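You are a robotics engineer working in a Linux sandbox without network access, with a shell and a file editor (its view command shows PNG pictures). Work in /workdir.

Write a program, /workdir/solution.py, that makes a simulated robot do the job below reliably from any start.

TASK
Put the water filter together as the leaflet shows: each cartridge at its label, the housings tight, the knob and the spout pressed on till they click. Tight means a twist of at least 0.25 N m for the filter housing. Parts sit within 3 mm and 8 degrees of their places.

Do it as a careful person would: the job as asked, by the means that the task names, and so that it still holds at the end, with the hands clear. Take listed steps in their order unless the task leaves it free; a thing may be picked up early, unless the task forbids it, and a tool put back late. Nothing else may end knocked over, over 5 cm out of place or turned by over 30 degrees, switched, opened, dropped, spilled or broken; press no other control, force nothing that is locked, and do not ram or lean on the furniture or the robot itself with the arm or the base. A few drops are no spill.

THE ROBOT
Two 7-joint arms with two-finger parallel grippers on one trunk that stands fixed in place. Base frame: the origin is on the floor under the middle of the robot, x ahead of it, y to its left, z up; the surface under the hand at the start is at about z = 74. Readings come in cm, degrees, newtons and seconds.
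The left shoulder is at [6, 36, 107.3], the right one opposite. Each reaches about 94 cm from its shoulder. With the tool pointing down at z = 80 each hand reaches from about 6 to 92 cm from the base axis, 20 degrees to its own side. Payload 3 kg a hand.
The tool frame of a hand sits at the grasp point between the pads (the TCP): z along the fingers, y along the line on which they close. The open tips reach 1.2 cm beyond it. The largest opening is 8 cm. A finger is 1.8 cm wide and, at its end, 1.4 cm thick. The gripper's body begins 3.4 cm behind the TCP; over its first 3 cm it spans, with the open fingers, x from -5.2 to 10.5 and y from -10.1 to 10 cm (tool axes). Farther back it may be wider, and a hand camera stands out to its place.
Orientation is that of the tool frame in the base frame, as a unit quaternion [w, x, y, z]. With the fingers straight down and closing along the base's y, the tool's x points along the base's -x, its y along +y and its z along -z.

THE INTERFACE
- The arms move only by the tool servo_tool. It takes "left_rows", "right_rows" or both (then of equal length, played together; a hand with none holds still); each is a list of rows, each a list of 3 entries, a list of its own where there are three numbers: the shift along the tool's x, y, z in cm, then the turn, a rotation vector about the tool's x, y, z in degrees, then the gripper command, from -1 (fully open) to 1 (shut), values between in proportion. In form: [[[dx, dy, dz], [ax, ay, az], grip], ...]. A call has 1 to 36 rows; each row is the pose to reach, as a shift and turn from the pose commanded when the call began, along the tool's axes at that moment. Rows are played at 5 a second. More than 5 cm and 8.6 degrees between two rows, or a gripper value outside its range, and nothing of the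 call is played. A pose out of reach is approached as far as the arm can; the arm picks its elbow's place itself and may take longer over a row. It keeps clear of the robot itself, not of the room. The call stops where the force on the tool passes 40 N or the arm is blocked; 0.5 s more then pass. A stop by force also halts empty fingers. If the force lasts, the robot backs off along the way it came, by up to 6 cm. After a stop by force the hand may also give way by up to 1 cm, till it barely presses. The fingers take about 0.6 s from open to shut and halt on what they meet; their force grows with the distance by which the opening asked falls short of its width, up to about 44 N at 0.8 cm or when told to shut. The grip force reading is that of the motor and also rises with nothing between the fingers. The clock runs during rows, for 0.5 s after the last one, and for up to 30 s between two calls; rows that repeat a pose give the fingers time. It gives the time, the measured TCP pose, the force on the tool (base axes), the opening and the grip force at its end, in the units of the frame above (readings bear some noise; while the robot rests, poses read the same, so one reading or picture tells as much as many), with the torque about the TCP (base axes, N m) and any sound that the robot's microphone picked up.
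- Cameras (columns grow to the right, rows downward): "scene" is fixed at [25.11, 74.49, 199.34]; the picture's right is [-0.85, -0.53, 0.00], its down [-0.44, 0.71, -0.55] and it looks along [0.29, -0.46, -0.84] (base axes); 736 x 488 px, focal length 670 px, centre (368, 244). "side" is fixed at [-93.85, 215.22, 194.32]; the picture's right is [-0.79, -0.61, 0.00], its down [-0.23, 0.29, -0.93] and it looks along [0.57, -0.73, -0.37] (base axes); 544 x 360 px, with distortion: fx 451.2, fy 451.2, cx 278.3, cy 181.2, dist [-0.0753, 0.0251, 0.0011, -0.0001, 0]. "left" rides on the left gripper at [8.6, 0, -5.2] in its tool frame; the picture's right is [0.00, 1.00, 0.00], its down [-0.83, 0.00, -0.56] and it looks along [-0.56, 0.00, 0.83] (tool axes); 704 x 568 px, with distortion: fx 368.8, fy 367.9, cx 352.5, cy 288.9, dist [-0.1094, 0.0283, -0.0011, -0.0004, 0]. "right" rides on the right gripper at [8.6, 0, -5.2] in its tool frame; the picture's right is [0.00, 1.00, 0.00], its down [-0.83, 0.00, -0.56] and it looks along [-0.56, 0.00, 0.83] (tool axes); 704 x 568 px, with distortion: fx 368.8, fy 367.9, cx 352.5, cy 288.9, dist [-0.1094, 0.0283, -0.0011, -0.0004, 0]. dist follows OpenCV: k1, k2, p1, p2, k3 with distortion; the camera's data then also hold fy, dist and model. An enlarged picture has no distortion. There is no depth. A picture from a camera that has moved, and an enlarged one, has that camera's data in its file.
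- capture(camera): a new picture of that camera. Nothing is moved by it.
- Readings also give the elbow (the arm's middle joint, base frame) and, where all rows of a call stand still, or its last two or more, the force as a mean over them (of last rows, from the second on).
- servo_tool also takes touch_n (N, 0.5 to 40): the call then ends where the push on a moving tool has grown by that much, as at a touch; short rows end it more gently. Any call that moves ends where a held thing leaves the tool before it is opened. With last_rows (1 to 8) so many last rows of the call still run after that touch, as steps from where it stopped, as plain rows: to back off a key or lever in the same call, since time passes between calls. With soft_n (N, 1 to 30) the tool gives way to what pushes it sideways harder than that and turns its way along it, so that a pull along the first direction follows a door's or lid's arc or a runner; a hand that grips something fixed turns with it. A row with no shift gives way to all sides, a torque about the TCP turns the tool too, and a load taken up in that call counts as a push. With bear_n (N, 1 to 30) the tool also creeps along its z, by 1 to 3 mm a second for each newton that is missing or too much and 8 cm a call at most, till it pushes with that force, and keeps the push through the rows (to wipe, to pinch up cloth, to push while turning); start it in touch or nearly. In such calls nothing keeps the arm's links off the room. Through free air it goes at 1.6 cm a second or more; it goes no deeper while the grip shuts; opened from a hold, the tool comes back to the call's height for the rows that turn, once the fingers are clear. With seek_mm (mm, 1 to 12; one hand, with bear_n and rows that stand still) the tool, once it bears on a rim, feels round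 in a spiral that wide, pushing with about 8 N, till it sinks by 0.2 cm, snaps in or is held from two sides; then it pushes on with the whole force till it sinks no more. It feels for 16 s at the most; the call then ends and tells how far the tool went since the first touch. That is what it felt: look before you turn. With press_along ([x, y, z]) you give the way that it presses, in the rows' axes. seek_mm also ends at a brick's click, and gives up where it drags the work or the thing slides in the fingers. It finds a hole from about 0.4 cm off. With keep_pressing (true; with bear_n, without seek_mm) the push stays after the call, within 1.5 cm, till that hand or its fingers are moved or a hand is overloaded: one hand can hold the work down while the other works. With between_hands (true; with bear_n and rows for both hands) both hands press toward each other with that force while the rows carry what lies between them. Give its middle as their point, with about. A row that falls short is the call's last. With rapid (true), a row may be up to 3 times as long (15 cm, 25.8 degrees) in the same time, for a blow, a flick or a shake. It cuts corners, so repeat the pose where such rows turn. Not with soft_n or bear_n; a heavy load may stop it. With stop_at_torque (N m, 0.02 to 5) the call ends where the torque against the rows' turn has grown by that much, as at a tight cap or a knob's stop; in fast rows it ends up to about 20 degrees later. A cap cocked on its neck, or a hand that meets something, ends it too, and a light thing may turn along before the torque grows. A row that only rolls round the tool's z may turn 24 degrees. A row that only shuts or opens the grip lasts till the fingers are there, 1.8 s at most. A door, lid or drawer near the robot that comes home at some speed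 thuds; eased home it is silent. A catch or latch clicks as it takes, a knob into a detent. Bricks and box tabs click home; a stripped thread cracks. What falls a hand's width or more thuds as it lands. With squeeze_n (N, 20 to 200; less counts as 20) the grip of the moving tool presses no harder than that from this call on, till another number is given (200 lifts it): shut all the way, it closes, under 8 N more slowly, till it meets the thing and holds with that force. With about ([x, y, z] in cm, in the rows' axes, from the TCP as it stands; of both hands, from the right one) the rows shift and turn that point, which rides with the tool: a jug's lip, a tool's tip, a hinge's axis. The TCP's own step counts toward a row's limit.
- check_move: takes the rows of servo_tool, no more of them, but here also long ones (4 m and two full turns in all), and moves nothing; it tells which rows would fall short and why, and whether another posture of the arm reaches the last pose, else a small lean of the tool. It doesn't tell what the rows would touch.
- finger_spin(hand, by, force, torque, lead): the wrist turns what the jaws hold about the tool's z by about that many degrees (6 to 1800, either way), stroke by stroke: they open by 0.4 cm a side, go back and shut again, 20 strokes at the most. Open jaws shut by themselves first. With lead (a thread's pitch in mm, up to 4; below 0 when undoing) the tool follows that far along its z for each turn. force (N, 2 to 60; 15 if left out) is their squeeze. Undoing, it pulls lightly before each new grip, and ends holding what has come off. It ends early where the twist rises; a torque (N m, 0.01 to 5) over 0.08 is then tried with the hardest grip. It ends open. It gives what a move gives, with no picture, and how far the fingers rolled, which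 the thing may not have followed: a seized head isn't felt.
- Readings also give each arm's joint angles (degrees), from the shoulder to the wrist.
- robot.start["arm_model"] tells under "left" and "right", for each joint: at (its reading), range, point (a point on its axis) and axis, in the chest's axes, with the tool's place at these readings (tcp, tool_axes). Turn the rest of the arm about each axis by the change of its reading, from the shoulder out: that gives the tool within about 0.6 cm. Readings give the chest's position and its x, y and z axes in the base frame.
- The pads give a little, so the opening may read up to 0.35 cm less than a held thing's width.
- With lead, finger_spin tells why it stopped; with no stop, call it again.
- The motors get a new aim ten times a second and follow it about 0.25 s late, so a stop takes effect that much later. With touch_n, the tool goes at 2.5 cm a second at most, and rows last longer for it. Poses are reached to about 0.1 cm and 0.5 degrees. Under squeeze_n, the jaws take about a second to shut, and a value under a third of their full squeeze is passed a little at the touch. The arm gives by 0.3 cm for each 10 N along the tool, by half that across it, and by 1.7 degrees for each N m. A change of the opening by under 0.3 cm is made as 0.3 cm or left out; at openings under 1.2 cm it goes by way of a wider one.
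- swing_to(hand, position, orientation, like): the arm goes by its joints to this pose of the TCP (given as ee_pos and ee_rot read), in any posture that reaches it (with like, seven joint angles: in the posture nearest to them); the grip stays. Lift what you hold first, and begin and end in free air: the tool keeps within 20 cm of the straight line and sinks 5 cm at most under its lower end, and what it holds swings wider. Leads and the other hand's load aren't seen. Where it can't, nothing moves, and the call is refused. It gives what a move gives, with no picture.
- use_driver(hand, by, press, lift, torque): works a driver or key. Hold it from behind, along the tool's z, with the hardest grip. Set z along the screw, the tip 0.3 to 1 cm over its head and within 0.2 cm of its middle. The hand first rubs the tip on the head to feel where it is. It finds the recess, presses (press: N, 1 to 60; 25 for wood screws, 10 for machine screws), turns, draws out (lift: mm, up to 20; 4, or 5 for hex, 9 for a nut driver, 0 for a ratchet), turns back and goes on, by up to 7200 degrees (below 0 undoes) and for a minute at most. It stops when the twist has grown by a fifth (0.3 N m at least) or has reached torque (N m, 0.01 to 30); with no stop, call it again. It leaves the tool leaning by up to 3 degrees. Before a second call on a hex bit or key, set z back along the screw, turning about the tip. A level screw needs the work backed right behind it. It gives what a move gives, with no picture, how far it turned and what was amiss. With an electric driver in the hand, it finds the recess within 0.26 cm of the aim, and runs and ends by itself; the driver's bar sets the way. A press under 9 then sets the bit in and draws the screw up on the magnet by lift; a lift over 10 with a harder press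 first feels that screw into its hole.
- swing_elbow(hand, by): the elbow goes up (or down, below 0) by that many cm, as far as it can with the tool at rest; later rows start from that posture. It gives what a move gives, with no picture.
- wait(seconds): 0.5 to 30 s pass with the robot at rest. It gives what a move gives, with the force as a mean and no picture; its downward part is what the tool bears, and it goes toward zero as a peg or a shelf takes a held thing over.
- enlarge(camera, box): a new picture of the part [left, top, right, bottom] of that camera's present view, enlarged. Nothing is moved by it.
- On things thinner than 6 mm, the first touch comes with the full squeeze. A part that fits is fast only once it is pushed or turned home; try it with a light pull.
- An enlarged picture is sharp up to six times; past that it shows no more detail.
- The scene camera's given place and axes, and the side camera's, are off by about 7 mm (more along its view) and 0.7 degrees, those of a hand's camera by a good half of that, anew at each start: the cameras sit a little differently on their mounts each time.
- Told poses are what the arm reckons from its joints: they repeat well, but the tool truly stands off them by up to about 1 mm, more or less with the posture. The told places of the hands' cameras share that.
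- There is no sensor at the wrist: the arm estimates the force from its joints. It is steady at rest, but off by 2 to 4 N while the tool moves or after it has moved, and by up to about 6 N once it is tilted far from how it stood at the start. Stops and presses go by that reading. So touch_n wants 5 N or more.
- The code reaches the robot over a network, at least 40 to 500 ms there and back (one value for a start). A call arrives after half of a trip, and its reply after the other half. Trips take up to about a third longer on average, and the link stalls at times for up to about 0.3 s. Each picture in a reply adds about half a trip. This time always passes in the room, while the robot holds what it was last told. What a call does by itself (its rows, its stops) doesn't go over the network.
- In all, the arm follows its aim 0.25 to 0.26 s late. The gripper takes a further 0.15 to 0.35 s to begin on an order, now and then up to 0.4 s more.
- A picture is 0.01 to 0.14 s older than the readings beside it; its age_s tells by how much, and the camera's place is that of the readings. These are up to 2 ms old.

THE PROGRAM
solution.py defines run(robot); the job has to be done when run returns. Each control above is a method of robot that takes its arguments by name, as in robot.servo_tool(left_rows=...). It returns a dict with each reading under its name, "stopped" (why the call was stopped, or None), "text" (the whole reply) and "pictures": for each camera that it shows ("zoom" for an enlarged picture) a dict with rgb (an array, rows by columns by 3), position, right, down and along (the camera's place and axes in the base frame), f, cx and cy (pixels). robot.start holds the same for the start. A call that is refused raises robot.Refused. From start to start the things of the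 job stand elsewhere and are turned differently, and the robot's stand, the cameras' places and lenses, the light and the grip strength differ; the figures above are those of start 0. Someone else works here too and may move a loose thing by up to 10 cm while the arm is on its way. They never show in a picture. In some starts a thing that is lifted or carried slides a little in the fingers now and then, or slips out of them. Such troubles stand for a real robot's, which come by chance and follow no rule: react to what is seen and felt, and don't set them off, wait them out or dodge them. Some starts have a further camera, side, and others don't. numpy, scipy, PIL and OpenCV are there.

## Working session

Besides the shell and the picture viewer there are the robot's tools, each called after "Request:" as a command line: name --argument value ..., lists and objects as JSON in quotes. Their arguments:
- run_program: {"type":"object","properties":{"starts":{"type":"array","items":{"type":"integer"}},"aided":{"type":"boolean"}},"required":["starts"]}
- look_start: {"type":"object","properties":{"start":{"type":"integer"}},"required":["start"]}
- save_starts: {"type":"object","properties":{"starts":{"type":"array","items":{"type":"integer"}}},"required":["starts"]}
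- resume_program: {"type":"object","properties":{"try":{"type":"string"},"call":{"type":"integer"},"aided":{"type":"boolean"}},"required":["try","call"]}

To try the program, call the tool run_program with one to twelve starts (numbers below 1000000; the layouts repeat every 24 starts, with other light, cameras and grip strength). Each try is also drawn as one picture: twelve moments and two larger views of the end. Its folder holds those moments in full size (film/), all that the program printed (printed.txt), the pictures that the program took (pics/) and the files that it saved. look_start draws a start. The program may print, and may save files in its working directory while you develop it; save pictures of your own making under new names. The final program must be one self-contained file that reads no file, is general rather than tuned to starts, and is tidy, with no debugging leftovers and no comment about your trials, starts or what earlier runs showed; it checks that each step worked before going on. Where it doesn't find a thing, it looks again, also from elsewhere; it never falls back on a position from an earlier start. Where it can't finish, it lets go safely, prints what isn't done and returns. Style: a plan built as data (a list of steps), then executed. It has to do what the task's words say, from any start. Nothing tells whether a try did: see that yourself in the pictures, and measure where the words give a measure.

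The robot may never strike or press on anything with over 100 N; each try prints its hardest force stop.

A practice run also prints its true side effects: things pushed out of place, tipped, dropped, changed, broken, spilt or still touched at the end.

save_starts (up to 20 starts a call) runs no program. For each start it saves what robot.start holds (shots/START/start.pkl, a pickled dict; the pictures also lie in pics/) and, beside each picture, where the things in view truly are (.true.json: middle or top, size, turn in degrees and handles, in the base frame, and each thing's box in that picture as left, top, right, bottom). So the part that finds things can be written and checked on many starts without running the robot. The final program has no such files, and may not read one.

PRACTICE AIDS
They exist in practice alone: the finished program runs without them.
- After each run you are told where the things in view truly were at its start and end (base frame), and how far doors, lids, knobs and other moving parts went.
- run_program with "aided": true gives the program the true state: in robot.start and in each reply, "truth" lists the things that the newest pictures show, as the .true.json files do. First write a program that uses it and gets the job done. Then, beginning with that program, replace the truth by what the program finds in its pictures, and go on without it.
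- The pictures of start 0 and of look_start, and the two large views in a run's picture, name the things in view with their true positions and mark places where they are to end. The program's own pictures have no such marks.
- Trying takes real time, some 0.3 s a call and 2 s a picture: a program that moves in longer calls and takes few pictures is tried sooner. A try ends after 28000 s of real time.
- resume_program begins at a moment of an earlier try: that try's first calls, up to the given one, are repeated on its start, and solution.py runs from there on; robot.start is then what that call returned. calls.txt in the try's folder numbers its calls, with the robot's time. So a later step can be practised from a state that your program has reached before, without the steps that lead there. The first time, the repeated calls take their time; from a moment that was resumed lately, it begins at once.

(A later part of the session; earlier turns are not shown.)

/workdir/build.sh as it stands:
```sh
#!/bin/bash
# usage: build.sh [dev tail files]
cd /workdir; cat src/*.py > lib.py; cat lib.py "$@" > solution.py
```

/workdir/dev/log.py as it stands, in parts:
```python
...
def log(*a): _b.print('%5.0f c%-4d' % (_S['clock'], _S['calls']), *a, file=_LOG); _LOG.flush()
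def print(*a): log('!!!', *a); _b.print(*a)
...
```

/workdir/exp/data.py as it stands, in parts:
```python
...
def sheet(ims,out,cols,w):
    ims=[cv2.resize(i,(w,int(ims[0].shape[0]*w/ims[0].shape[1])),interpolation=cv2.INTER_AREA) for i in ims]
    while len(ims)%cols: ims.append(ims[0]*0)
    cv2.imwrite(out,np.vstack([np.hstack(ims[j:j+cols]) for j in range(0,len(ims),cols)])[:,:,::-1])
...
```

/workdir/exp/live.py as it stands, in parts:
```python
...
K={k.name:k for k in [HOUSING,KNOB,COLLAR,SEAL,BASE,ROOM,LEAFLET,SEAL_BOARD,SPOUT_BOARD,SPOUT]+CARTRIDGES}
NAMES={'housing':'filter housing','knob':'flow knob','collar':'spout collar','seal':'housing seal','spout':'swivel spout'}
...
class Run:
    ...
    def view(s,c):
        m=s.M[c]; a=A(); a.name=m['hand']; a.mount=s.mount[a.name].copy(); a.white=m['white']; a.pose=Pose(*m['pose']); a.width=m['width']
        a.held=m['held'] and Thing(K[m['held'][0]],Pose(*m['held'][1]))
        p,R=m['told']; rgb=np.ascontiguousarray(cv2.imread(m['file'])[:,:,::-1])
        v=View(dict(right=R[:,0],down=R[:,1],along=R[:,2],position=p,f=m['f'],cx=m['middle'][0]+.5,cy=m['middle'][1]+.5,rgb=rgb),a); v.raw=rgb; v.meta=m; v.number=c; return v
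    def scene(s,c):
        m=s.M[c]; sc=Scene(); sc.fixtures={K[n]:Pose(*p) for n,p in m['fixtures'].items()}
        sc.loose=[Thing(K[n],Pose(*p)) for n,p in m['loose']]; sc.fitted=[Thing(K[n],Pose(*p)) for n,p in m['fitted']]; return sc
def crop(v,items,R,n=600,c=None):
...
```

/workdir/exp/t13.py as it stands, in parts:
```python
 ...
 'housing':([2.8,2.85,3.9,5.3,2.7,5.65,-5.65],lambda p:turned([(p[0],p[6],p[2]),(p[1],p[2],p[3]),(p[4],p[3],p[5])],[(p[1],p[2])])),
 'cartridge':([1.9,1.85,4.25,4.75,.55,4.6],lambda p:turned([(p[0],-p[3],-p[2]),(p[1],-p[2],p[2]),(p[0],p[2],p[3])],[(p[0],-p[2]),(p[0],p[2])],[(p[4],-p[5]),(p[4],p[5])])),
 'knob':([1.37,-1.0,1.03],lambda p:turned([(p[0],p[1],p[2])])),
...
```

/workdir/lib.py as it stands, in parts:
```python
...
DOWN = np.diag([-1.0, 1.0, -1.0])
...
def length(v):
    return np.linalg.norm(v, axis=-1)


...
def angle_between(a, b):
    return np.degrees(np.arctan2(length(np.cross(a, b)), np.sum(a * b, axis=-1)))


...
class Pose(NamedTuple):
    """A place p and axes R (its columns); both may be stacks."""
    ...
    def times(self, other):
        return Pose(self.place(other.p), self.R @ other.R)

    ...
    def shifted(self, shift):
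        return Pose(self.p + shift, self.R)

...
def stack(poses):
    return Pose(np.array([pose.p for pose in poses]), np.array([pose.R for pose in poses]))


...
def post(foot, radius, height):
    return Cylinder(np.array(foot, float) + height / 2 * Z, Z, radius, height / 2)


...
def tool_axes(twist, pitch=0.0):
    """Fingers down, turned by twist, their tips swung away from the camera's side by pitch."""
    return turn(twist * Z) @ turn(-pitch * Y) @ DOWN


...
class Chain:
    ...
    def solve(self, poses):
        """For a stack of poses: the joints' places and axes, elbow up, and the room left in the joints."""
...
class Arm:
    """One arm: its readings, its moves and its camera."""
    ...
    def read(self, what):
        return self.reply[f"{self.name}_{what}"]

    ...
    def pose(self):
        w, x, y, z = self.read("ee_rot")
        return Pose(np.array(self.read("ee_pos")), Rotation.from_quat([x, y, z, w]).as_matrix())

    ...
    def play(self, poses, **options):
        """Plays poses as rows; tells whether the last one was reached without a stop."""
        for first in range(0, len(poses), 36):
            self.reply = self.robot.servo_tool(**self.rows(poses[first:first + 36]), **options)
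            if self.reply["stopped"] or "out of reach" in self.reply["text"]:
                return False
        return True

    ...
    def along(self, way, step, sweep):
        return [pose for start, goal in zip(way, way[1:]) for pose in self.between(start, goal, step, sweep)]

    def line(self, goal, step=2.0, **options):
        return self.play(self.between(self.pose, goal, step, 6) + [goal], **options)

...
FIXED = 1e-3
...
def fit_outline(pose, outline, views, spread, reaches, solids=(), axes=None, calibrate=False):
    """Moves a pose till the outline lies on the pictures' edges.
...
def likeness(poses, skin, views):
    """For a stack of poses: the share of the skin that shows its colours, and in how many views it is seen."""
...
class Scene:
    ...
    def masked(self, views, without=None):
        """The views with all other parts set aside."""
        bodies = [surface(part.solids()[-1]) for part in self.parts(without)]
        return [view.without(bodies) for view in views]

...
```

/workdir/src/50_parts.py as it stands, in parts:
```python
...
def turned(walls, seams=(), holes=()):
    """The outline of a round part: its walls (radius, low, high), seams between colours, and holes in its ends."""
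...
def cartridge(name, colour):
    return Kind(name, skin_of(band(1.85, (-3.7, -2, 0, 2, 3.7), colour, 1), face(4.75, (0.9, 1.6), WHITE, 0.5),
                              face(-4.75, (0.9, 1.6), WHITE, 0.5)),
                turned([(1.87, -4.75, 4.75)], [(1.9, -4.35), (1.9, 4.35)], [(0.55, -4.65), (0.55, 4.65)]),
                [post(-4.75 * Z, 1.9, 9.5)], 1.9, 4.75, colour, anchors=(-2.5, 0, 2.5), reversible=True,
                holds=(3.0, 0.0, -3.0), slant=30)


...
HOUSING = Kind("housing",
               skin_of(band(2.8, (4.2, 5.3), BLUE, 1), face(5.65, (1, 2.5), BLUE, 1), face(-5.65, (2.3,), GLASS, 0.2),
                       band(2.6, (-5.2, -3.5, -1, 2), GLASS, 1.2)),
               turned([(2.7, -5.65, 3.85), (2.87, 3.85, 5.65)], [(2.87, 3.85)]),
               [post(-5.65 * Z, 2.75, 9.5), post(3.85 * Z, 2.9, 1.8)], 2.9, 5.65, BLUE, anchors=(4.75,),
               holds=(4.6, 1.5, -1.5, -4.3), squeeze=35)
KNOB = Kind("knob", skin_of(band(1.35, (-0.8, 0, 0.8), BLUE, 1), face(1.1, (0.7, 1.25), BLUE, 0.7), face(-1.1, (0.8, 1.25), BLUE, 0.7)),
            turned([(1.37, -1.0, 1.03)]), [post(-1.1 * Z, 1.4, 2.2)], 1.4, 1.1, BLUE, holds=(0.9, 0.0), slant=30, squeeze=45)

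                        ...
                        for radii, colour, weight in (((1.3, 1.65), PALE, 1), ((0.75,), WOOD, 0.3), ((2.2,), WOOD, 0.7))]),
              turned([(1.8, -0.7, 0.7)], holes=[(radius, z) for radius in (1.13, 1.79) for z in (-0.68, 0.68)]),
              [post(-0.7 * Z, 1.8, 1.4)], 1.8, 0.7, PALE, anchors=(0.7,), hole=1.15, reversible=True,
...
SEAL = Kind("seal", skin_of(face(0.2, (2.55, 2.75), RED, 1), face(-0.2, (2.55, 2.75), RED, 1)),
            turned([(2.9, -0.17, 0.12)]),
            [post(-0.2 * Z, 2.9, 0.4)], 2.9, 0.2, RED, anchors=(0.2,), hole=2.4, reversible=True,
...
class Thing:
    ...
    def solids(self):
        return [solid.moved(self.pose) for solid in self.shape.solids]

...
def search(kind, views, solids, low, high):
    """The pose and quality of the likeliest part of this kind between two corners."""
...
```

Request:
resume_program --try "014_start30" --call 485

```text
start 30: the program ran to its end; ended at 959 s after 8 calls; force stops 0; side effects: none; picture: runs/015_start30/film.png
truly, at the start (base frame, cm): filter base middle [68.0, 0.0, 77.1], turned -94.0 degrees; housing seal middle [62.7, 41.3, 76.3], turned -97.0 degrees; sediment cartridge middle [70.1, 34.1, 79.9], turned -176.0 degrees; housing seal middle [61.6, 32.8, 76.3], turned -97.0 degrees; carbon cartridge middle [73.9, 22.2, 79.9], turned -130.0 degrees; housing seal middle [60.6, 24.4, 76.3], turned -97.0 degrees; mineral cartridge middle [77.3, 48.6, 75.9], turned 173.0 degrees; spout collar middle [56.3, -17.8, 74.7], turned -23.0 degrees; filter housing middle [73.4, -25.0, 80.8], turned -88.0 degrees; filter housing middle [73.7, -33.8, 80.8], turned -88.0 degrees; filter housing middle [68.9, -49.2, 76.9], turned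 178.0 degrees; flow knob middle [54.5, -24.3, 75.1], turned -83.0 degrees; swivel spout middle [62.6, -41.6, 83.2], turned -88.0 degrees; housing board middle [68.2, -33.9, 76.3], turned -88.0 degrees; cartridge board middle [66.6, 32.2, 75.2], turned -97.0 degrees
truly, at the end (base frame, cm): filter base middle [67.8, 0.1, 77.1], turned -94.0 degrees; housing seal middle [67.4, -4.9, 77.7], turned -72.0 degrees; sediment cartridge middle [68.6, 12.0, 82.2], turned -166.0 degrees; housing seal middle [68.6, 11.9, 77.7], turned -48.0 degrees; carbon cartridge middle [68.0, 3.6, 82.2], turned -150.0 degrees; housing seal middle [68.1, 3.5, 77.7], turned -83.0 degrees; mineral cartridge middle [67.5, -4.9, 82.2], turned 69.0 degrees; spout collar middle [56.3, -17.8, 74.7], turned -23.0 degrees; filter housing middle [68.6, 12.0, 83.5], turned 51.0 degrees; filter housing middle [68.0, 3.5, 83.5], turned 78.0 degrees; filter housing middle [48.2, 0.4, 79.6], turned -114.0 degrees; flow knob middle [54.5, -24.3, 75.1], turned -83.0 degrees; swivel spout middle [62.6, -41.6, 83.2], turned -88.0 degrees; housing board middle [68.2, -33.9, 76.3], turned -88.0 degrees
clock: 947.4
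left_ee_pos: [36.06, 38.04, 108.02]
left_ee_rot: [0.003, 0.0, 1.0, -0.001]
left_force: [0.8, 0.0, 0.8]
left_moment: [0.07, -0.04, 0.02]
left_gripper_width: 7.96
left_gripper_force: 0.0
left_joint angles: [-0.7, -47.3, -2.9, 158.3, -2.2, 68.6, -1.9]
left_elbow: [-11.59, 36.19, 134.81]
right_ee_pos: [47.83, -0.52, 90.4]
right_ee_rot: [0.364, -0.541, 0.704, 0.282]
right_force: [-2.6, 1.7, -1.4]
right_moment: [-0.01, 0.07, -0.46]
right_gripper_width: 6.9
right_gripper_force: 0.0
right_joint angles: [-37.1, 49.3, 62.8, 146.7, -23.5, -20.1, -46.0]
right_elbow: [31.5, -46.1, 125.11]
right joints allow a turn about the tool's z of: [260.0, -210.0]
chest position: [-0.01, 0.01, 107.32]
chest axes: [[1.0, 0.0, 0.0], [0.0, 1.0, 0.0], [0.0, 0.0, 1.0]]
dict_keys(['stopped', 'text', 'clock', 'left_ee_pos', 'left_ee_rot', 'left_force', 'left_moment', 'left_gripper_width', 'left_gripper_force', 'left_joint angles', 'left_elbow', 'right_ee_pos', 'right_ee_rot', 'right_force', 'right_moment', 'right_gripper_width', 'right_gripper_force', 'right_joint angles', 'right_elbow', "right joints allow a turn about the tool's z of", 'chest position', 'chest axes', 'pictures', 'arm_model'])
[[-164.0, 164.0], [-99.0, 99.0], [-164.0, 164.0], [6.0, 174.0], [-164.0, 164.0], [-33.0, 179.0], [-209.0, 119.0]]
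[47.8 -0.5 90.4] [-37.1, 49.3, 62.8, 146.7, -23.5, -20.1, -46.0] [31.48, -46.1, 124.98] None
[46.1 -5.9 90.4] [-48.8, 41.8, 69.3, 154.0, -19.7, -13.2, -37.4] [27.1, -48.39, 128.92] None
[ 44.4 -11.2  90.4] [-63.3, 34.8, 79.2, 159.6, -16.5, -4.9, -28.7] [21.91, -49.59, 132.4] None
[ 42.7 -16.6  90.5] [-82.1, 29.9, 92.9, 164.2, -14.9, 4.2, -20.3] [16.3, -50.11, 134.9] None
[ 41.1 -21.9  90.4] [-102.7, 27.5, 108.1, 167.1, -16.3, 14.2, -10.9] [10.92, -49.71, 136.51] None
[ 39.4 -27.3  90.5] [-123.3, 27.5, 122.9, 169.4, -20.5, 23.0, -0.9] [6.01, -48.71, 137.42] None
[ 37.7 -32.6  90.4] [-138.0, 29.3, 130.8, 170.9, -28.4, 30.7, 10.0] [2.21, -47.9, 137.49] None
[ 36.  -38.   90.4] [-143.7, 34.1, 128.5, 170.6, -41.9, 40.8, 24.8] [-1.01, -49.19, 136.29] None
```

```bash
cd /workdir; cat > dev/t_block.py <<'E'
def run(robot):
    np.set_printoptions(precision=1,suppress=True,linewidth=200)
    S=robot.start
    a=Arm(robot,'right'); a.opening=a.width; s0=a.pose
    def show(t): print(t,a.reply['clock'],a.pose.p,a.read('joint angles'),a.read('elbow'),a.reply['stopped'])
    pts,ax,room=a.chain.solve(stack([s0])); print('chain',pts[0,3],room)
    a.reply=robot.swing_elbow(hand='right',by=15); show('elbow'); print(a.reply['text'][-300:])
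    goal=Pose(np.array([36,-38,108.]),DOWN)
    for p in a.along([a.pose,a.pose.shifted(5*Z),goal],12,25):
        a.line(p,step=4); show('line')
    for tw,lean,y in ((74,50,0),(105,50,0),(90,-50,0),(-90,-50,0),(-75,50,-10),(-90,50,-10)):
        g=Pose(np.array([50,y,92.]),tool_axes(tw,lean)); pts,ax,room=a.chain.solve(stack([g])); print(tw,lean,'chain',pts[0,3],room)
        if room[0]<0: continue
        a.play(a.along([a.pose,g.shifted(6*Z),g],4,7.5)); show(' there')
        a.line(a.pose.shifted(12*Z),step=4)
        try:
            a.reply=robot.swing_to(hand='right',position=goal.p.tolist(),orientation=[0,0,1,0],like=[0,-47,0,158,0,69,0]); show(' swung')
        except robot.Refused as e: print(e)
E
./build.sh dev/t_block.py
```

```text
(no output)
```

Request:
resume_program --try "014_start30" --call 485

```text
start 30: the program ran to its end; ended at 992 s after 18 calls; force stops 1, the hardest at 40 N; side effects: none; picture: runs/016_start30/film.png
truly, at the start (base frame, cm): filter base middle [68.0, 0.0, 77.1], turned -94.0 degrees; housing seal middle [62.7, 41.3, 76.3], turned -97.0 degrees; sediment cartridge middle [70.1, 34.1, 79.9], turned -176.0 degrees; housing seal middle [61.6, 32.8, 76.3], turned -97.0 degrees; carbon cartridge middle [73.9, 22.2, 79.9], turned -130.0 degrees; housing seal middle [60.6, 24.4, 76.3], turned -97.0 degrees; mineral cartridge middle [77.3, 48.6, 75.9], turned 173.0 degrees; spout collar middle [56.3, -17.8, 74.7], turned -23.0 degrees; filter housing middle [73.4, -25.0, 80.8], turned -88.0 degrees; filter housing middle [73.7, -33.8, 80.8], turned -88.0 degrees; filter housing middle [68.9, -49.2, 76.9], turned 178.0 degrees; flow knob middle [54.5, -24.3, 75.1], turned -83.0 degrees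; swivel spout middle [62.6, -41.6, 83.2], turned -88.0 degrees; housing board middle [68.2, -33.9, 76.3], turned -88.0 degrees; cartridge board middle [66.6, 32.2, 75.2], turned -97.0 degrees
truly, at the end (base frame, cm): filter base middle [67.8, 0.1, 77.1], turned -94.0 degrees; housing seal middle [67.4, -4.9, 77.7], turned -72.0 degrees; sediment cartridge middle [68.6, 12.0, 82.2], turned -166.0 degrees; housing seal middle [68.6, 11.9, 77.7], turned -48.0 degrees; carbon cartridge middle [68.0, 3.6, 82.2], turned -150.0 degrees; housing seal middle [68.1, 3.5, 77.7], turned -83.0 degrees; mineral cartridge middle [67.5, -4.9, 82.2], turned 69.0 degrees; spout collar middle [56.3, -17.8, 74.7], turned -23.0 degrees; filter housing middle [68.6, 12.0, 83.5], turned 51.0 degrees; filter housing middle [68.0, 3.5, 83.5], turned 78.0 degrees; filter housing middle [48.2, 0.4, 79.6], turned -114.0 degrees; flow knob middle [54.5, -24.3, 75.1], turned -83.0 degrees; swivel spout middle [62.6, -41.6, 83.2], turned -88.0 degrees
elbow 949.1 [47.8 -0.5 90.4] [-20.2, 37.8, 40.8, 139.3, -60.5, -29.4, -3.5] [30.7, -39.29, 128.4] None
right_gripper_force: 0.0
right_joint angles: [-20.2, 37.8, 40.8, 139.3, -60.5, -29.4, -3.5]
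right_elbow: [30.7, -39.29, 128.4]
right hand out of reach, approached as far as the arm can: row 1
chest position: [-0.01, 0.03, 107.32]
chest axes: [[1.0, 0.0, 0.0], [0.0, 1.0, -0.0002], [0.0, 0.0002, 1.0]]
line 950.4 [47.8 -0.5 95.5] [-35.9, 37.5, 57.4, 140.9, -64.7, -20.4, 0.4] [28.5, -43.72, 129.68] None
line 952.7 [46.4 -2.8 96.8] [-52.9, 42.4, 73.3, 144.7, -69.9, -4.5, 9.6] [26.18, -49.6, 128.99] stopped in row 4 (right hand): the arm was blocked (forearm on something outside); the commanded pose is now the measured one
line 953.8 [46.  -3.8 97.2] [-57.7, 44.0, 77.3, 146.5, -68.4, -0.5, 9.2] [25.17, -51.38, 128.79] stopped in row 2 (right hand): the force on the tool passed its limit at 40 N (the readings are from after the stop); the commanded pose is now the measured one
line 955.5 [45.8 -2.6 97.3] [-54.6, 42.1, 76.3, 145.6, -67.9, -1.8, 11.1] [25.62, -49.81, 129.51] stopped in row 1 (right hand): the arm was blocked (forearm on something outside); the commanded pose is now the measured one
line 956.6 [45.3 -3.6 97.7] [-59.5, 43.6, 80.8, 147.6, -65.8, 2.6, 10.7] [24.6, -51.5, 129.29] stopped in row 2 (right hand): the arm was blocked (forearm on something outside); the commanded pose is now the measured one
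74 50 chain [ 17.7 -27.3 136.6] [58.2]
 there 958.1 [50.1 -0.1 92. ] [-28.4, 39.6, 50.1, 134.2, -70.5, -16.3, 7.1] [30.28, -41.98, 128.3] None
 swung 965.2 [ 36.  -38.  107.9] [-1.7, -47.0, -1.8, 158.2, -1.6, 68.8, -2.5] [-11.5, -35.68, 134.9] None
105 50 chain [ 20.7 -28.  135.3] [77.8]
 there 969.9 [50.1  0.  92.1] [40.0, 16.6, -11.6, 126.1, 74.3, 54.0, -131.7] [19.91, -26.51, 135.31] None
 swung 975.0 [ 36. -38. 108.] [-1.7, -47.3, -1.9, 158.3, -1.5, 68.8, -2.4] [-11.6, -35.69, 134.83] None
90 -50 chain [ 22.4 -16.3 127.5] [51.6]
 there 979.1 [49.9  0.1 92.1] [28.8, 40.7, 27.4, 88.1, -42.2, 102.0, -23.3] [27.1, -20.1, 126.5] None
 swung 983.8 [ 36. -38. 108.] [-1.3, -47.1, -2.3, 158.2, -1.8, 68.9, -2.5] [-11.59, -35.91, 134.82] None
-90 -50 chain [ 19.  -27.9 136.2] [69.8]
 there 987.9 [50.2 -0.  92. ] [17.3, 13.9, 15.6, 131.0, 84.2, 37.3, 49.5] [19.9, -29.3, 136.11] None
 swung 992.0 [ 36. -38. 108.] [-1.5, -47.1, -2.2, 158.2, -1.7, 69.0, -2.5] [-11.61, -35.9, 134.8] None
-75 50 chain [ 19.3 -22.5 133.9] [-1.]
-90 50 chain [ 21.  -21.3 132.3] [-1.]
```

```bash
cd /workdir; cat > dev/t_block.py <<'E'
def run(robot):
    np.set_printoptions(precision=0,suppress=True,linewidth=200)
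    S=robot.start
    a=Arm(robot,'right'); a.opening=a.width; s0=a.pose
    def show(t):
        pts,ax,room=a.chain.solve(stack([a.pose]))
        print(t,a.reply['clock'],'q',np.array(a.read('joint angles')),'e',np.array(a.read('elbow')),'chain',pts[0,3],room,a.reply['stopped'] or '')
    def park(): a.reply=robot.swing_to(hand='right',position=[36,-38,108],orientation=[0,0,1,0],like=[0,-47,0,158,0,69,0])
    a.line(a.pose.shifted(3*Z)); 
    for fix in (0,1):
      for t0,t1,p0,p1 in ((90,74,-40,50),(-90,-90,40,-50)):
        park(); print('--',fix,t0,t1)
        g0=Pose(np.array([48,4.,93.]),tool_axes(t0,p0)); g1=Pose(np.array([48,0.,96.]),tool_axes(t1,p1))
        a.play(a.along([a.pose,g0],4,7.5)); show('pick')
        P=a.along([a.pose,g1],4,7.5)
        for k in range(0,len(P),4):
            a.play(P[k:k+4]); show('  ')
            if fix: a.reply=robot.swing_elbow(hand='right',by=10); show('    up')
        a.line(a.pose.shifted(3*Z))
    park()
E
./build.sh dev/t_block.py
```

```text
(no output)
```

Request:
resume_program --try "014_start30" --call 485

```text
start 30: the program ran to its end; ended at 1023 s after 38 calls; force stops 0; side effects: none; picture: runs/017_start30/film.png
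truly, at the start (base frame, cm): filter base middle [68.0, 0.0, 77.1], turned -94.0 degrees; housing seal middle [62.7, 41.3, 76.3], turned -97.0 degrees; sediment cartridge middle [70.1, 34.1, 79.9], turned -176.0 degrees; housing seal middle [61.6, 32.8, 76.3], turned -97.0 degrees; carbon cartridge middle [73.9, 22.2, 79.9], turned -130.0 degrees; housing seal middle [60.6, 24.4, 76.3], turned -97.0 degrees; mineral cartridge middle [77.3, 48.6, 75.9], turned 173.0 degrees; spout collar middle [56.3, -17.8, 74.7], turned -23.0 degrees; filter housing middle [73.4, -25.0, 80.8], turned -88.0 degrees; filter housing middle [73.7, -33.8, 80.8], turned -88.0 degrees; filter housing middle [68.9, -49.2, 76.9], turned 178.0 degrees; flow knob middle [54.5, -24.3, 75.1], turned -83.0 degrees; swivel spout middle [62.6, -41.6, 83.2], turned -88.0 degrees; housing board middle [68.2, -33.9, 76.3], turned -88.0 degrees; cartridge board middle [66.6, 32.2, 75.2], turned -97.0 degrees
truly, at the end (base frame, cm): filter base middle [67.8, 0.1, 77.1], turned -94.0 degrees; housing seal middle [67.4, -4.9, 77.7], turned -72.0 degrees; sediment cartridge middle [68.6, 12.0, 82.2], turned -166.0 degrees; housing seal middle [68.6, 11.9, 77.7], turned -48.0 degrees; carbon cartridge middle [68.0, 3.6, 82.2], turned -150.0 degrees; housing seal middle [68.1, 3.5, 77.7], turned -83.0 degrees; mineral cartridge middle [67.5, -4.9, 82.2], turned 69.0 degrees; spout collar middle [56.3, -17.8, 74.7], turned -23.0 degrees; filter housing middle [68.6, 12.0, 83.5], turned 51.0 degrees; filter housing middle [68.0, 3.5, 83.5], turned 78.0 degrees; filter housing middle [48.2, 0.4, 79.6], turned -114.0 degrees; flow knob middle [54.5, -24.3, 75.1], turned -83.0 degrees; swivel spout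 middle [62.6, -41.6, 83.2], turned -88.0 degrees
  7. -72.] e [ 18. -33. 137.] chain [ 14. -28. 138.] [48.] 
   961.8 q [-44.  42.  86. 145.  40. -11. -91.] e [ 27. -45. 130.] chain [ 14. -29. 138.] [60.] 
-- 0 -90 -90
pick 971.5 q [-74. -79.  95.  90.  41.  97. 107.] e [  5.  -4. 112.] chain [ 21. -16. 129.] [-1.] 
   973.0 q [-68. -70.  94. 107.  56.  84.  99.] e [  2.  -5. 118.] chain [ 19. -23. 134.] [-1.] 
   974.5 q [-64. -61.  92. 121.  73.  75.  87.] e [  1.  -7. 122.] chain [ 16. -27. 137.] [-1.] 
   976.0 q [-64. -50.  92. 131.  92.  72.  70.] e [  3. -10. 127.] chain [ 15. -29. 138.] [37.] 
   977.4 q [-68. -42.  93. 136. 104.  76.  57.] e [  5. -13. 131.] chain [ 15. -30. 138.] [64.] 
-- 1 90 74
pick 985.7 q [ 30.  37.  28.  89. -36.  95. -23.] e [ 26. -20. 128.] chain [ 21. -17. 129.] [53.] 
   987.2 q [ 17.  22.  32. 112. -28.  63. -22.] e [ 22. -27. 134.] chain [ 18. -23. 135.] [75.] 
    up 988.6 q [ 35.  19.  12. 113. -20.  60. -27.] e [ 20. -24. 135.] chain [ 18. -23. 135.] [75.] 
   990.2 q [ 27.   9.  15. 130.  -3.  31. -37.] e [ 17. -28. 137.] chain [ 16. -27. 137.] [64.] 
    up 991.2 q [ 27.   9.  15. 130.  -3.  31. -37.] e [ 17. -28. 137.] chain [ 16. -27. 137.] [64.] 
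   992.8 q [ 14.   6.  30. 138.  56.  13. -87.] e [ 15. -29. 138.] chain [ 14. -28. 138.] [48.] 
    up 993.8 q [ 14.   6.  30. 138.  55.  13. -86.] e [ 15. -29. 138.] chain [ 14. -28. 138.] [49.] 
   995.1 q [   6.    5.   33.  137.  101.   24. -128.] e [ 15. -30. 138.] chain [ 14. -29. 138.] [59.] 
    up 996.1 q [   6.    5.   33.  137.  100.   24. -127.] e [ 15. -30. 138.] chain [ 14. -29. 138.] [59.] 
-- 1 -90 -90
pick 1005.8 q [-74. -79.  95.  90.  41.  97. 106.] e [  5.  -4. 113.] chain [ 21. -17. 129.] [-1.] 
   1007.3 q [-67. -71.  93. 108.  57.  84.  99.] e [  2.  -5. 117.] chain [ 18. -23. 134.] [-1.] 
    up 1008.8 q [-72. -48. 107. 110.  35.  69. 111.] e [  5. -10. 127.] chain [ 18. -23. 134.] [-1.] 
   1010.4 q [-70. -32. 106. 124.  50.  52.  97.] e [  7. -16. 133.] chain [ 16. -27. 137.] [-1.] 
    up 1011.9 q [-89. -16. 129. 126.  29.  42. 110.] e [ 12. -22. 136.] chain [ 16. -27. 137.] [-1.] 
   1013.4 q [-97.  -9. 135. 133.  63.  35.  78.] e [ 13. -26. 138.] chain [ 15. -29. 138.] [37.] 
    up 1014.4 q [-97.  -9. 135. 133.  62.  35.  78.] e [ 13. -26. 138.] chain [ 15. -29. 138.] [37.] 
   1015.8 q [-106.   -8.  139.  135.   87.   44.   54.] e [ 14. -28. 138.] chain [ 16. -30. 138.] [65.] 
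    up 1016.8 q [-106.   -8.  139.  135.   87.   44.   54.] e [ 14. -28. 138.] chain [ 16. -30. 138.] [65.]
```

```bash
cd /workdir/exp; export OMP_NUM_THREADS=1 OPENBLAS_NUM_THREADS=1; sed -i 's/\[1.9,1.85,4.25,4.75,.55,4.6\]/[1.9,1.85,4.21,4.74,.55,4.6]/' t13.py; python3 t13.py cartridge
```

```text
31
0.25 [1.885 1.849 4.159 4.737 0.546 4.594] share 0.88 [0.002 0.002 0.007 0.006 0.004 0.008]
0.2 [1.874 1.849 4.133 4.742 0.545 4.591] share 0.89 [0.002 0.002 0.006 0.006 0.004 0.008]
0.15 [1.867 1.849 4.117 4.75  0.545 4.589] share 0.87 [0.002 0.002 0.006 0.006 0.004 0.008]
0.12 [1.861 1.849 4.106 4.756 0.545 4.588] share 0.85 [0.002 0.002 0.006 0.006 0.004 0.008]
0.1 [1.858 1.849 4.095 4.762 0.545 4.587] share 0.85 [0.002 0.002 0.006 0.006 0.004 0.007]
0.1 [1.854 1.849 4.086 4.766 0.546 4.586] share 0.86 [0.002 0.002 0.006 0.006 0.004 0.007]
```

```bash
cd /workdir; python3 - <<'E'
p='src/50_parts.py'; s=open(p).read()
s=s.replace("turned([(1.87, -4.75, 4.75)], [(1.9, -4.35), (1.9, 4.35)], [(0.55, -4.65), (0.55, 4.65)]),","turned([(1.88, -4.75, -4.15), (1.85, -4.15, 4.15), (1.88, 4.15, 4.75)], [(1.87, -4.15), (1.87, 4.15)],\n                       [(0.55, -4.6), (0.55, 4.6)]),")
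s=s.replace("turned([(2.7, -5.65, 3.85), (2.87, 3.85, 5.65)], [(2.87, 3.85)]),","turned([(2.79, -5.62, 4.0), (2.86, 4.0, 5.3), (2.77, 5.3, 5.6)], [(2.86, 4.0)]),")
s=s.replace("[post(-5.65 * Z, 2.75, 9.5), post(3.85 * Z, 2.9, 1.8)], 2.9, 5.65,","[post(-5.62 * Z, 2.9, 11.24)], 2.9, 5.62,")
s=s.replace("turned([(1.37, -1.0, 1.03)])","turned([(1.365, -1.01, 1.0)])")
s=s.replace("turned([(1.8, -0.7, 0.7)], holes=[(radius, z) for radius in (1.13, 1.79) for z in (-0.68, 0.68)]),","turned([(1.78, -0.68, 0.68)], holes=[(radius, z) for radius in (1.11, 1.8) for z in (-0.61, 0.61)]),")
s=s.replace("turned([(2.9, -0.17, 0.12)])","turned([(2.9, -0.13, 0.13)])")
open(p,'w').write(s)
E
./build.sh; cd exp; cat > t14.py <<'E'
from live import *
import re,lib
ims=[]
for rn in sys.argv[1:]:
    r=Run(rn); calls=list(r.M)
    for l in open(r.d+'/log.txt'):
        m=re.search(r'fit (confirm|see_held) (.*) \[(\d+)\] share (\S+).* at \[(.*?)\]',l)
        if not m or 'seal' in m[2]: continue
        c=int(m[3]); v=r.view(c); sc=r.scene(c); at=np.array(m[5].split(),float); kind=K[m[2]]
        t=min(v.meta['truth'][NAMES.get(m[2],m[2])],key=lambda t:length(at-t['centre']))
        if m[1]=='see_held':
            st=v.arm.pose.times(v.arm.held.pose)
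            p,sh=fit_outline(st,kind.outline,[v],(0.4,0.03,0.4,FIXED,5,FIXED),(0.6,0.45,0.3,0.2,0.12,0.1),axes=v.arm.pose.R)
        else:
            part=min(sc.loose,key=lambda p:length(p.pose.p-at)); st=part.pose
            p,sh=fit_outline(st,kind.outline,sc.masked([v],part),(.3,.3,FIXED,FIXED,FIXED,4 if 20<part.tilt<160 else FIXED),(0.5,0.35,0.25,0.15,0.1),sc.solids(part),axes=np.eye(3))
        lk=likeness(stack([p]),kind.skin,[v])[0][0]
        print(c,m[1][:7],m[2][:7],'share',m[4],'-> %.2f like %.2f'%(sh,lk),'moved',(p.p-st.p)@v.arm.pose.R,'true d',t['centre']-p.p,'tilt %.1f'%angle_between(p.R[:,2],Z),t['tilt'])
        if kind is HOUSING: ims.append(crop(v,[(kind,p)],8,480))
sheet(ims[:16],'../v/a.png',4,480)
E
python3 t14.py 014_start30 014_start32
```

```text
198 confirm sedimen share 0.86 -> 0.85 like 0.84 moved [-0.03  0.01  0.  ] true d [ 0.06  0.09 -0.05] tilt 0.0 0
207 see_hel sedimen share 0.65 -> 0.75 like 0.46 moved [-0.12 -0.03  0.04] true d [-0.07  0.11 -0.01] tilt 0.4 0
229 confirm carbon  share 0.87 -> 0.90 like 0.84 moved [ 0.01 -0.04  0.  ] true d [ 0.01  0.08 -0.05] tilt 0.0 0
240 see_hel carbon  share 0.69 -> 0.75 like 0.42 moved [-0.19 -0.04  0.02] true d [-0.04  0.04  0.02] tilt 0.1 0
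262 confirm mineral share 0.69 -> 0.81 like 0.28 moved [ 0.01 -0.03 -0.01] true d [-0.04  0.07  0.05] tilt 90.0 90
273 see_hel mineral share 0.85 -> 0.85 like 0.78 moved [-0.01 -0.01  0.01] true d [-0.02  0.05 -0.01] tilt 179.6 179
286 confirm mineral share 0.90 -> 0.92 like 0.85 moved [-0.01  0.    0.  ] true d [-0.04  0.11  0.05] tilt 0.0 179
297 see_hel mineral share 0.56 -> 0.75 like 0.41 moved [-0.1  -0.07  0.06] true d [-0.09  0.08  0.01] tilt 0.5 180
323 confirm housing share 0.33 -> 0.54 like 0.78 moved [ 0.09  0.2  -0.  ] true d [ 0.08 -0.02 -0.05] tilt 0.0 0
334 see_hel housing share 0.63 -> 0.53 like 0.61 moved [-0.23  0.   -0.01] true d [ 0.07  0.04 -0.  ] tilt 0.6 0
336 see_hel housing share 0.61 -> 0.56 like 0.54 moved [-0.01  0.02 -0.05] true d [ 0.04 -0.04  0.04] tilt 1.7 2
357 confirm housing share 0.29 -> 0.45 like 0.79 moved [ 0.11 -0.06 -0.  ] true d [ 0.08 -0.03 -0.05] tilt 0.0 0
408 confirm housing share 0.30 -> 0.45 like 0.79 moved [ 0.1  -0.05  0.  ] true d [ 0.09 -0.02 -0.05] tilt 0.0 0
419 see_hel housing share 0.64 -> 0.65 like 0.56 moved [-0.3  -0.02 -0.  ] true d [-0.07 -0.03  0.01] tilt 0.3 0
421 see_hel housing share 0.69 -> 0.63 like 0.53 moved [-0.18 -0.01 -0.02] true d [-0.05  0.03 -0.01] tilt 2.7 3
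445 confirm housing share 0.41 -> 0.50 like 0.87 moved [-0.04  0.02 -0.01] true d [ 0.07 -0.05  0.05] tilt 90.0 89
457 see_hel housing share 0.73 -> 0.69 like 0.67 moved [0.02 0.01 0.04] true d [ 0.09  0.17 -0.01] tilt 88.4 89
470 confirm housing share 0.41 -> 0.68 like 0.86 moved [-0.05 -0.09 -0.04] true d [0.04 0.   0.05] tilt 90.0 89
481 see_hel housing share 0.40 -> 0.60 like 0.64 moved [-0.03 -0.02 -0.02] true d [0.08 0.06 0.  ] tilt 0.6 1
223 confirm sedimen share 0.59 -> 0.82 like 0.86 moved [0.03 0.05 0.  ] true d [ 0.07 -0.01 -0.05] tilt 0.0 0
231 see_hel sedimen share 0.65 -> 0.76 like 0.48 moved [0.13 0.05 0.01] true d [-0.02  0.05  0.04] tilt 0.1 0
253 confirm carbon  share 0.84 -> 0.82 like 0.85 moved [ 0.03 -0.01 -0.  ] true d [ 0.08  0.02 -0.05] tilt 0.0 0
264 see_hel carbon  share 0.67 -> 0.72 like 0.39 moved [-0.16  0.02 -0.01] true d [-0.    0.01  0.06] tilt 0.3 0
286 confirm mineral share 0.89 -> 0.86 like 0.86 moved [0.04 0.03 0.  ] true d [ 0.06  0.01 -0.05] tilt 0.0 0
297 see_hel mineral share 0.71 -> 0.77 like 0.51 moved [-0.13  0.02 -0.  ] true d [ 0.03 -0.01  0.03] tilt 0.3 0
323 confirm housing share 0.33 -> 0.52 like 0.80 moved [-0.08 -0.06  0.  ] true d [ 0.12 -0.11 -0.05] tilt 0.0 0
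334 see_hel housing share 0.49 -> 0.51 like 0.50 moved [-0.23  0.01 -0.07] true d [-0.01 -0.01 -0.02] tilt 0.2 1
395 confirm housing share 0.30 -> 0.54 like 0.76 moved [ 0.15 -0.09  0.  ] true d [ 0.1  -0.04 -0.05] tilt 0.0 0
446 confirm housing share 0.31 -> 0.50 like 0.76 moved [ 0.13 -0.09 -0.  ] true d [ 0.09 -0.03 -0.05] tilt 0.0 0
457 see_hel housing share 0.47 -> 0.61 like 0.75 moved [0.04 0.05 0.03] true d [ 0.07  0.04 -0.04] tilt 0.3 0
```

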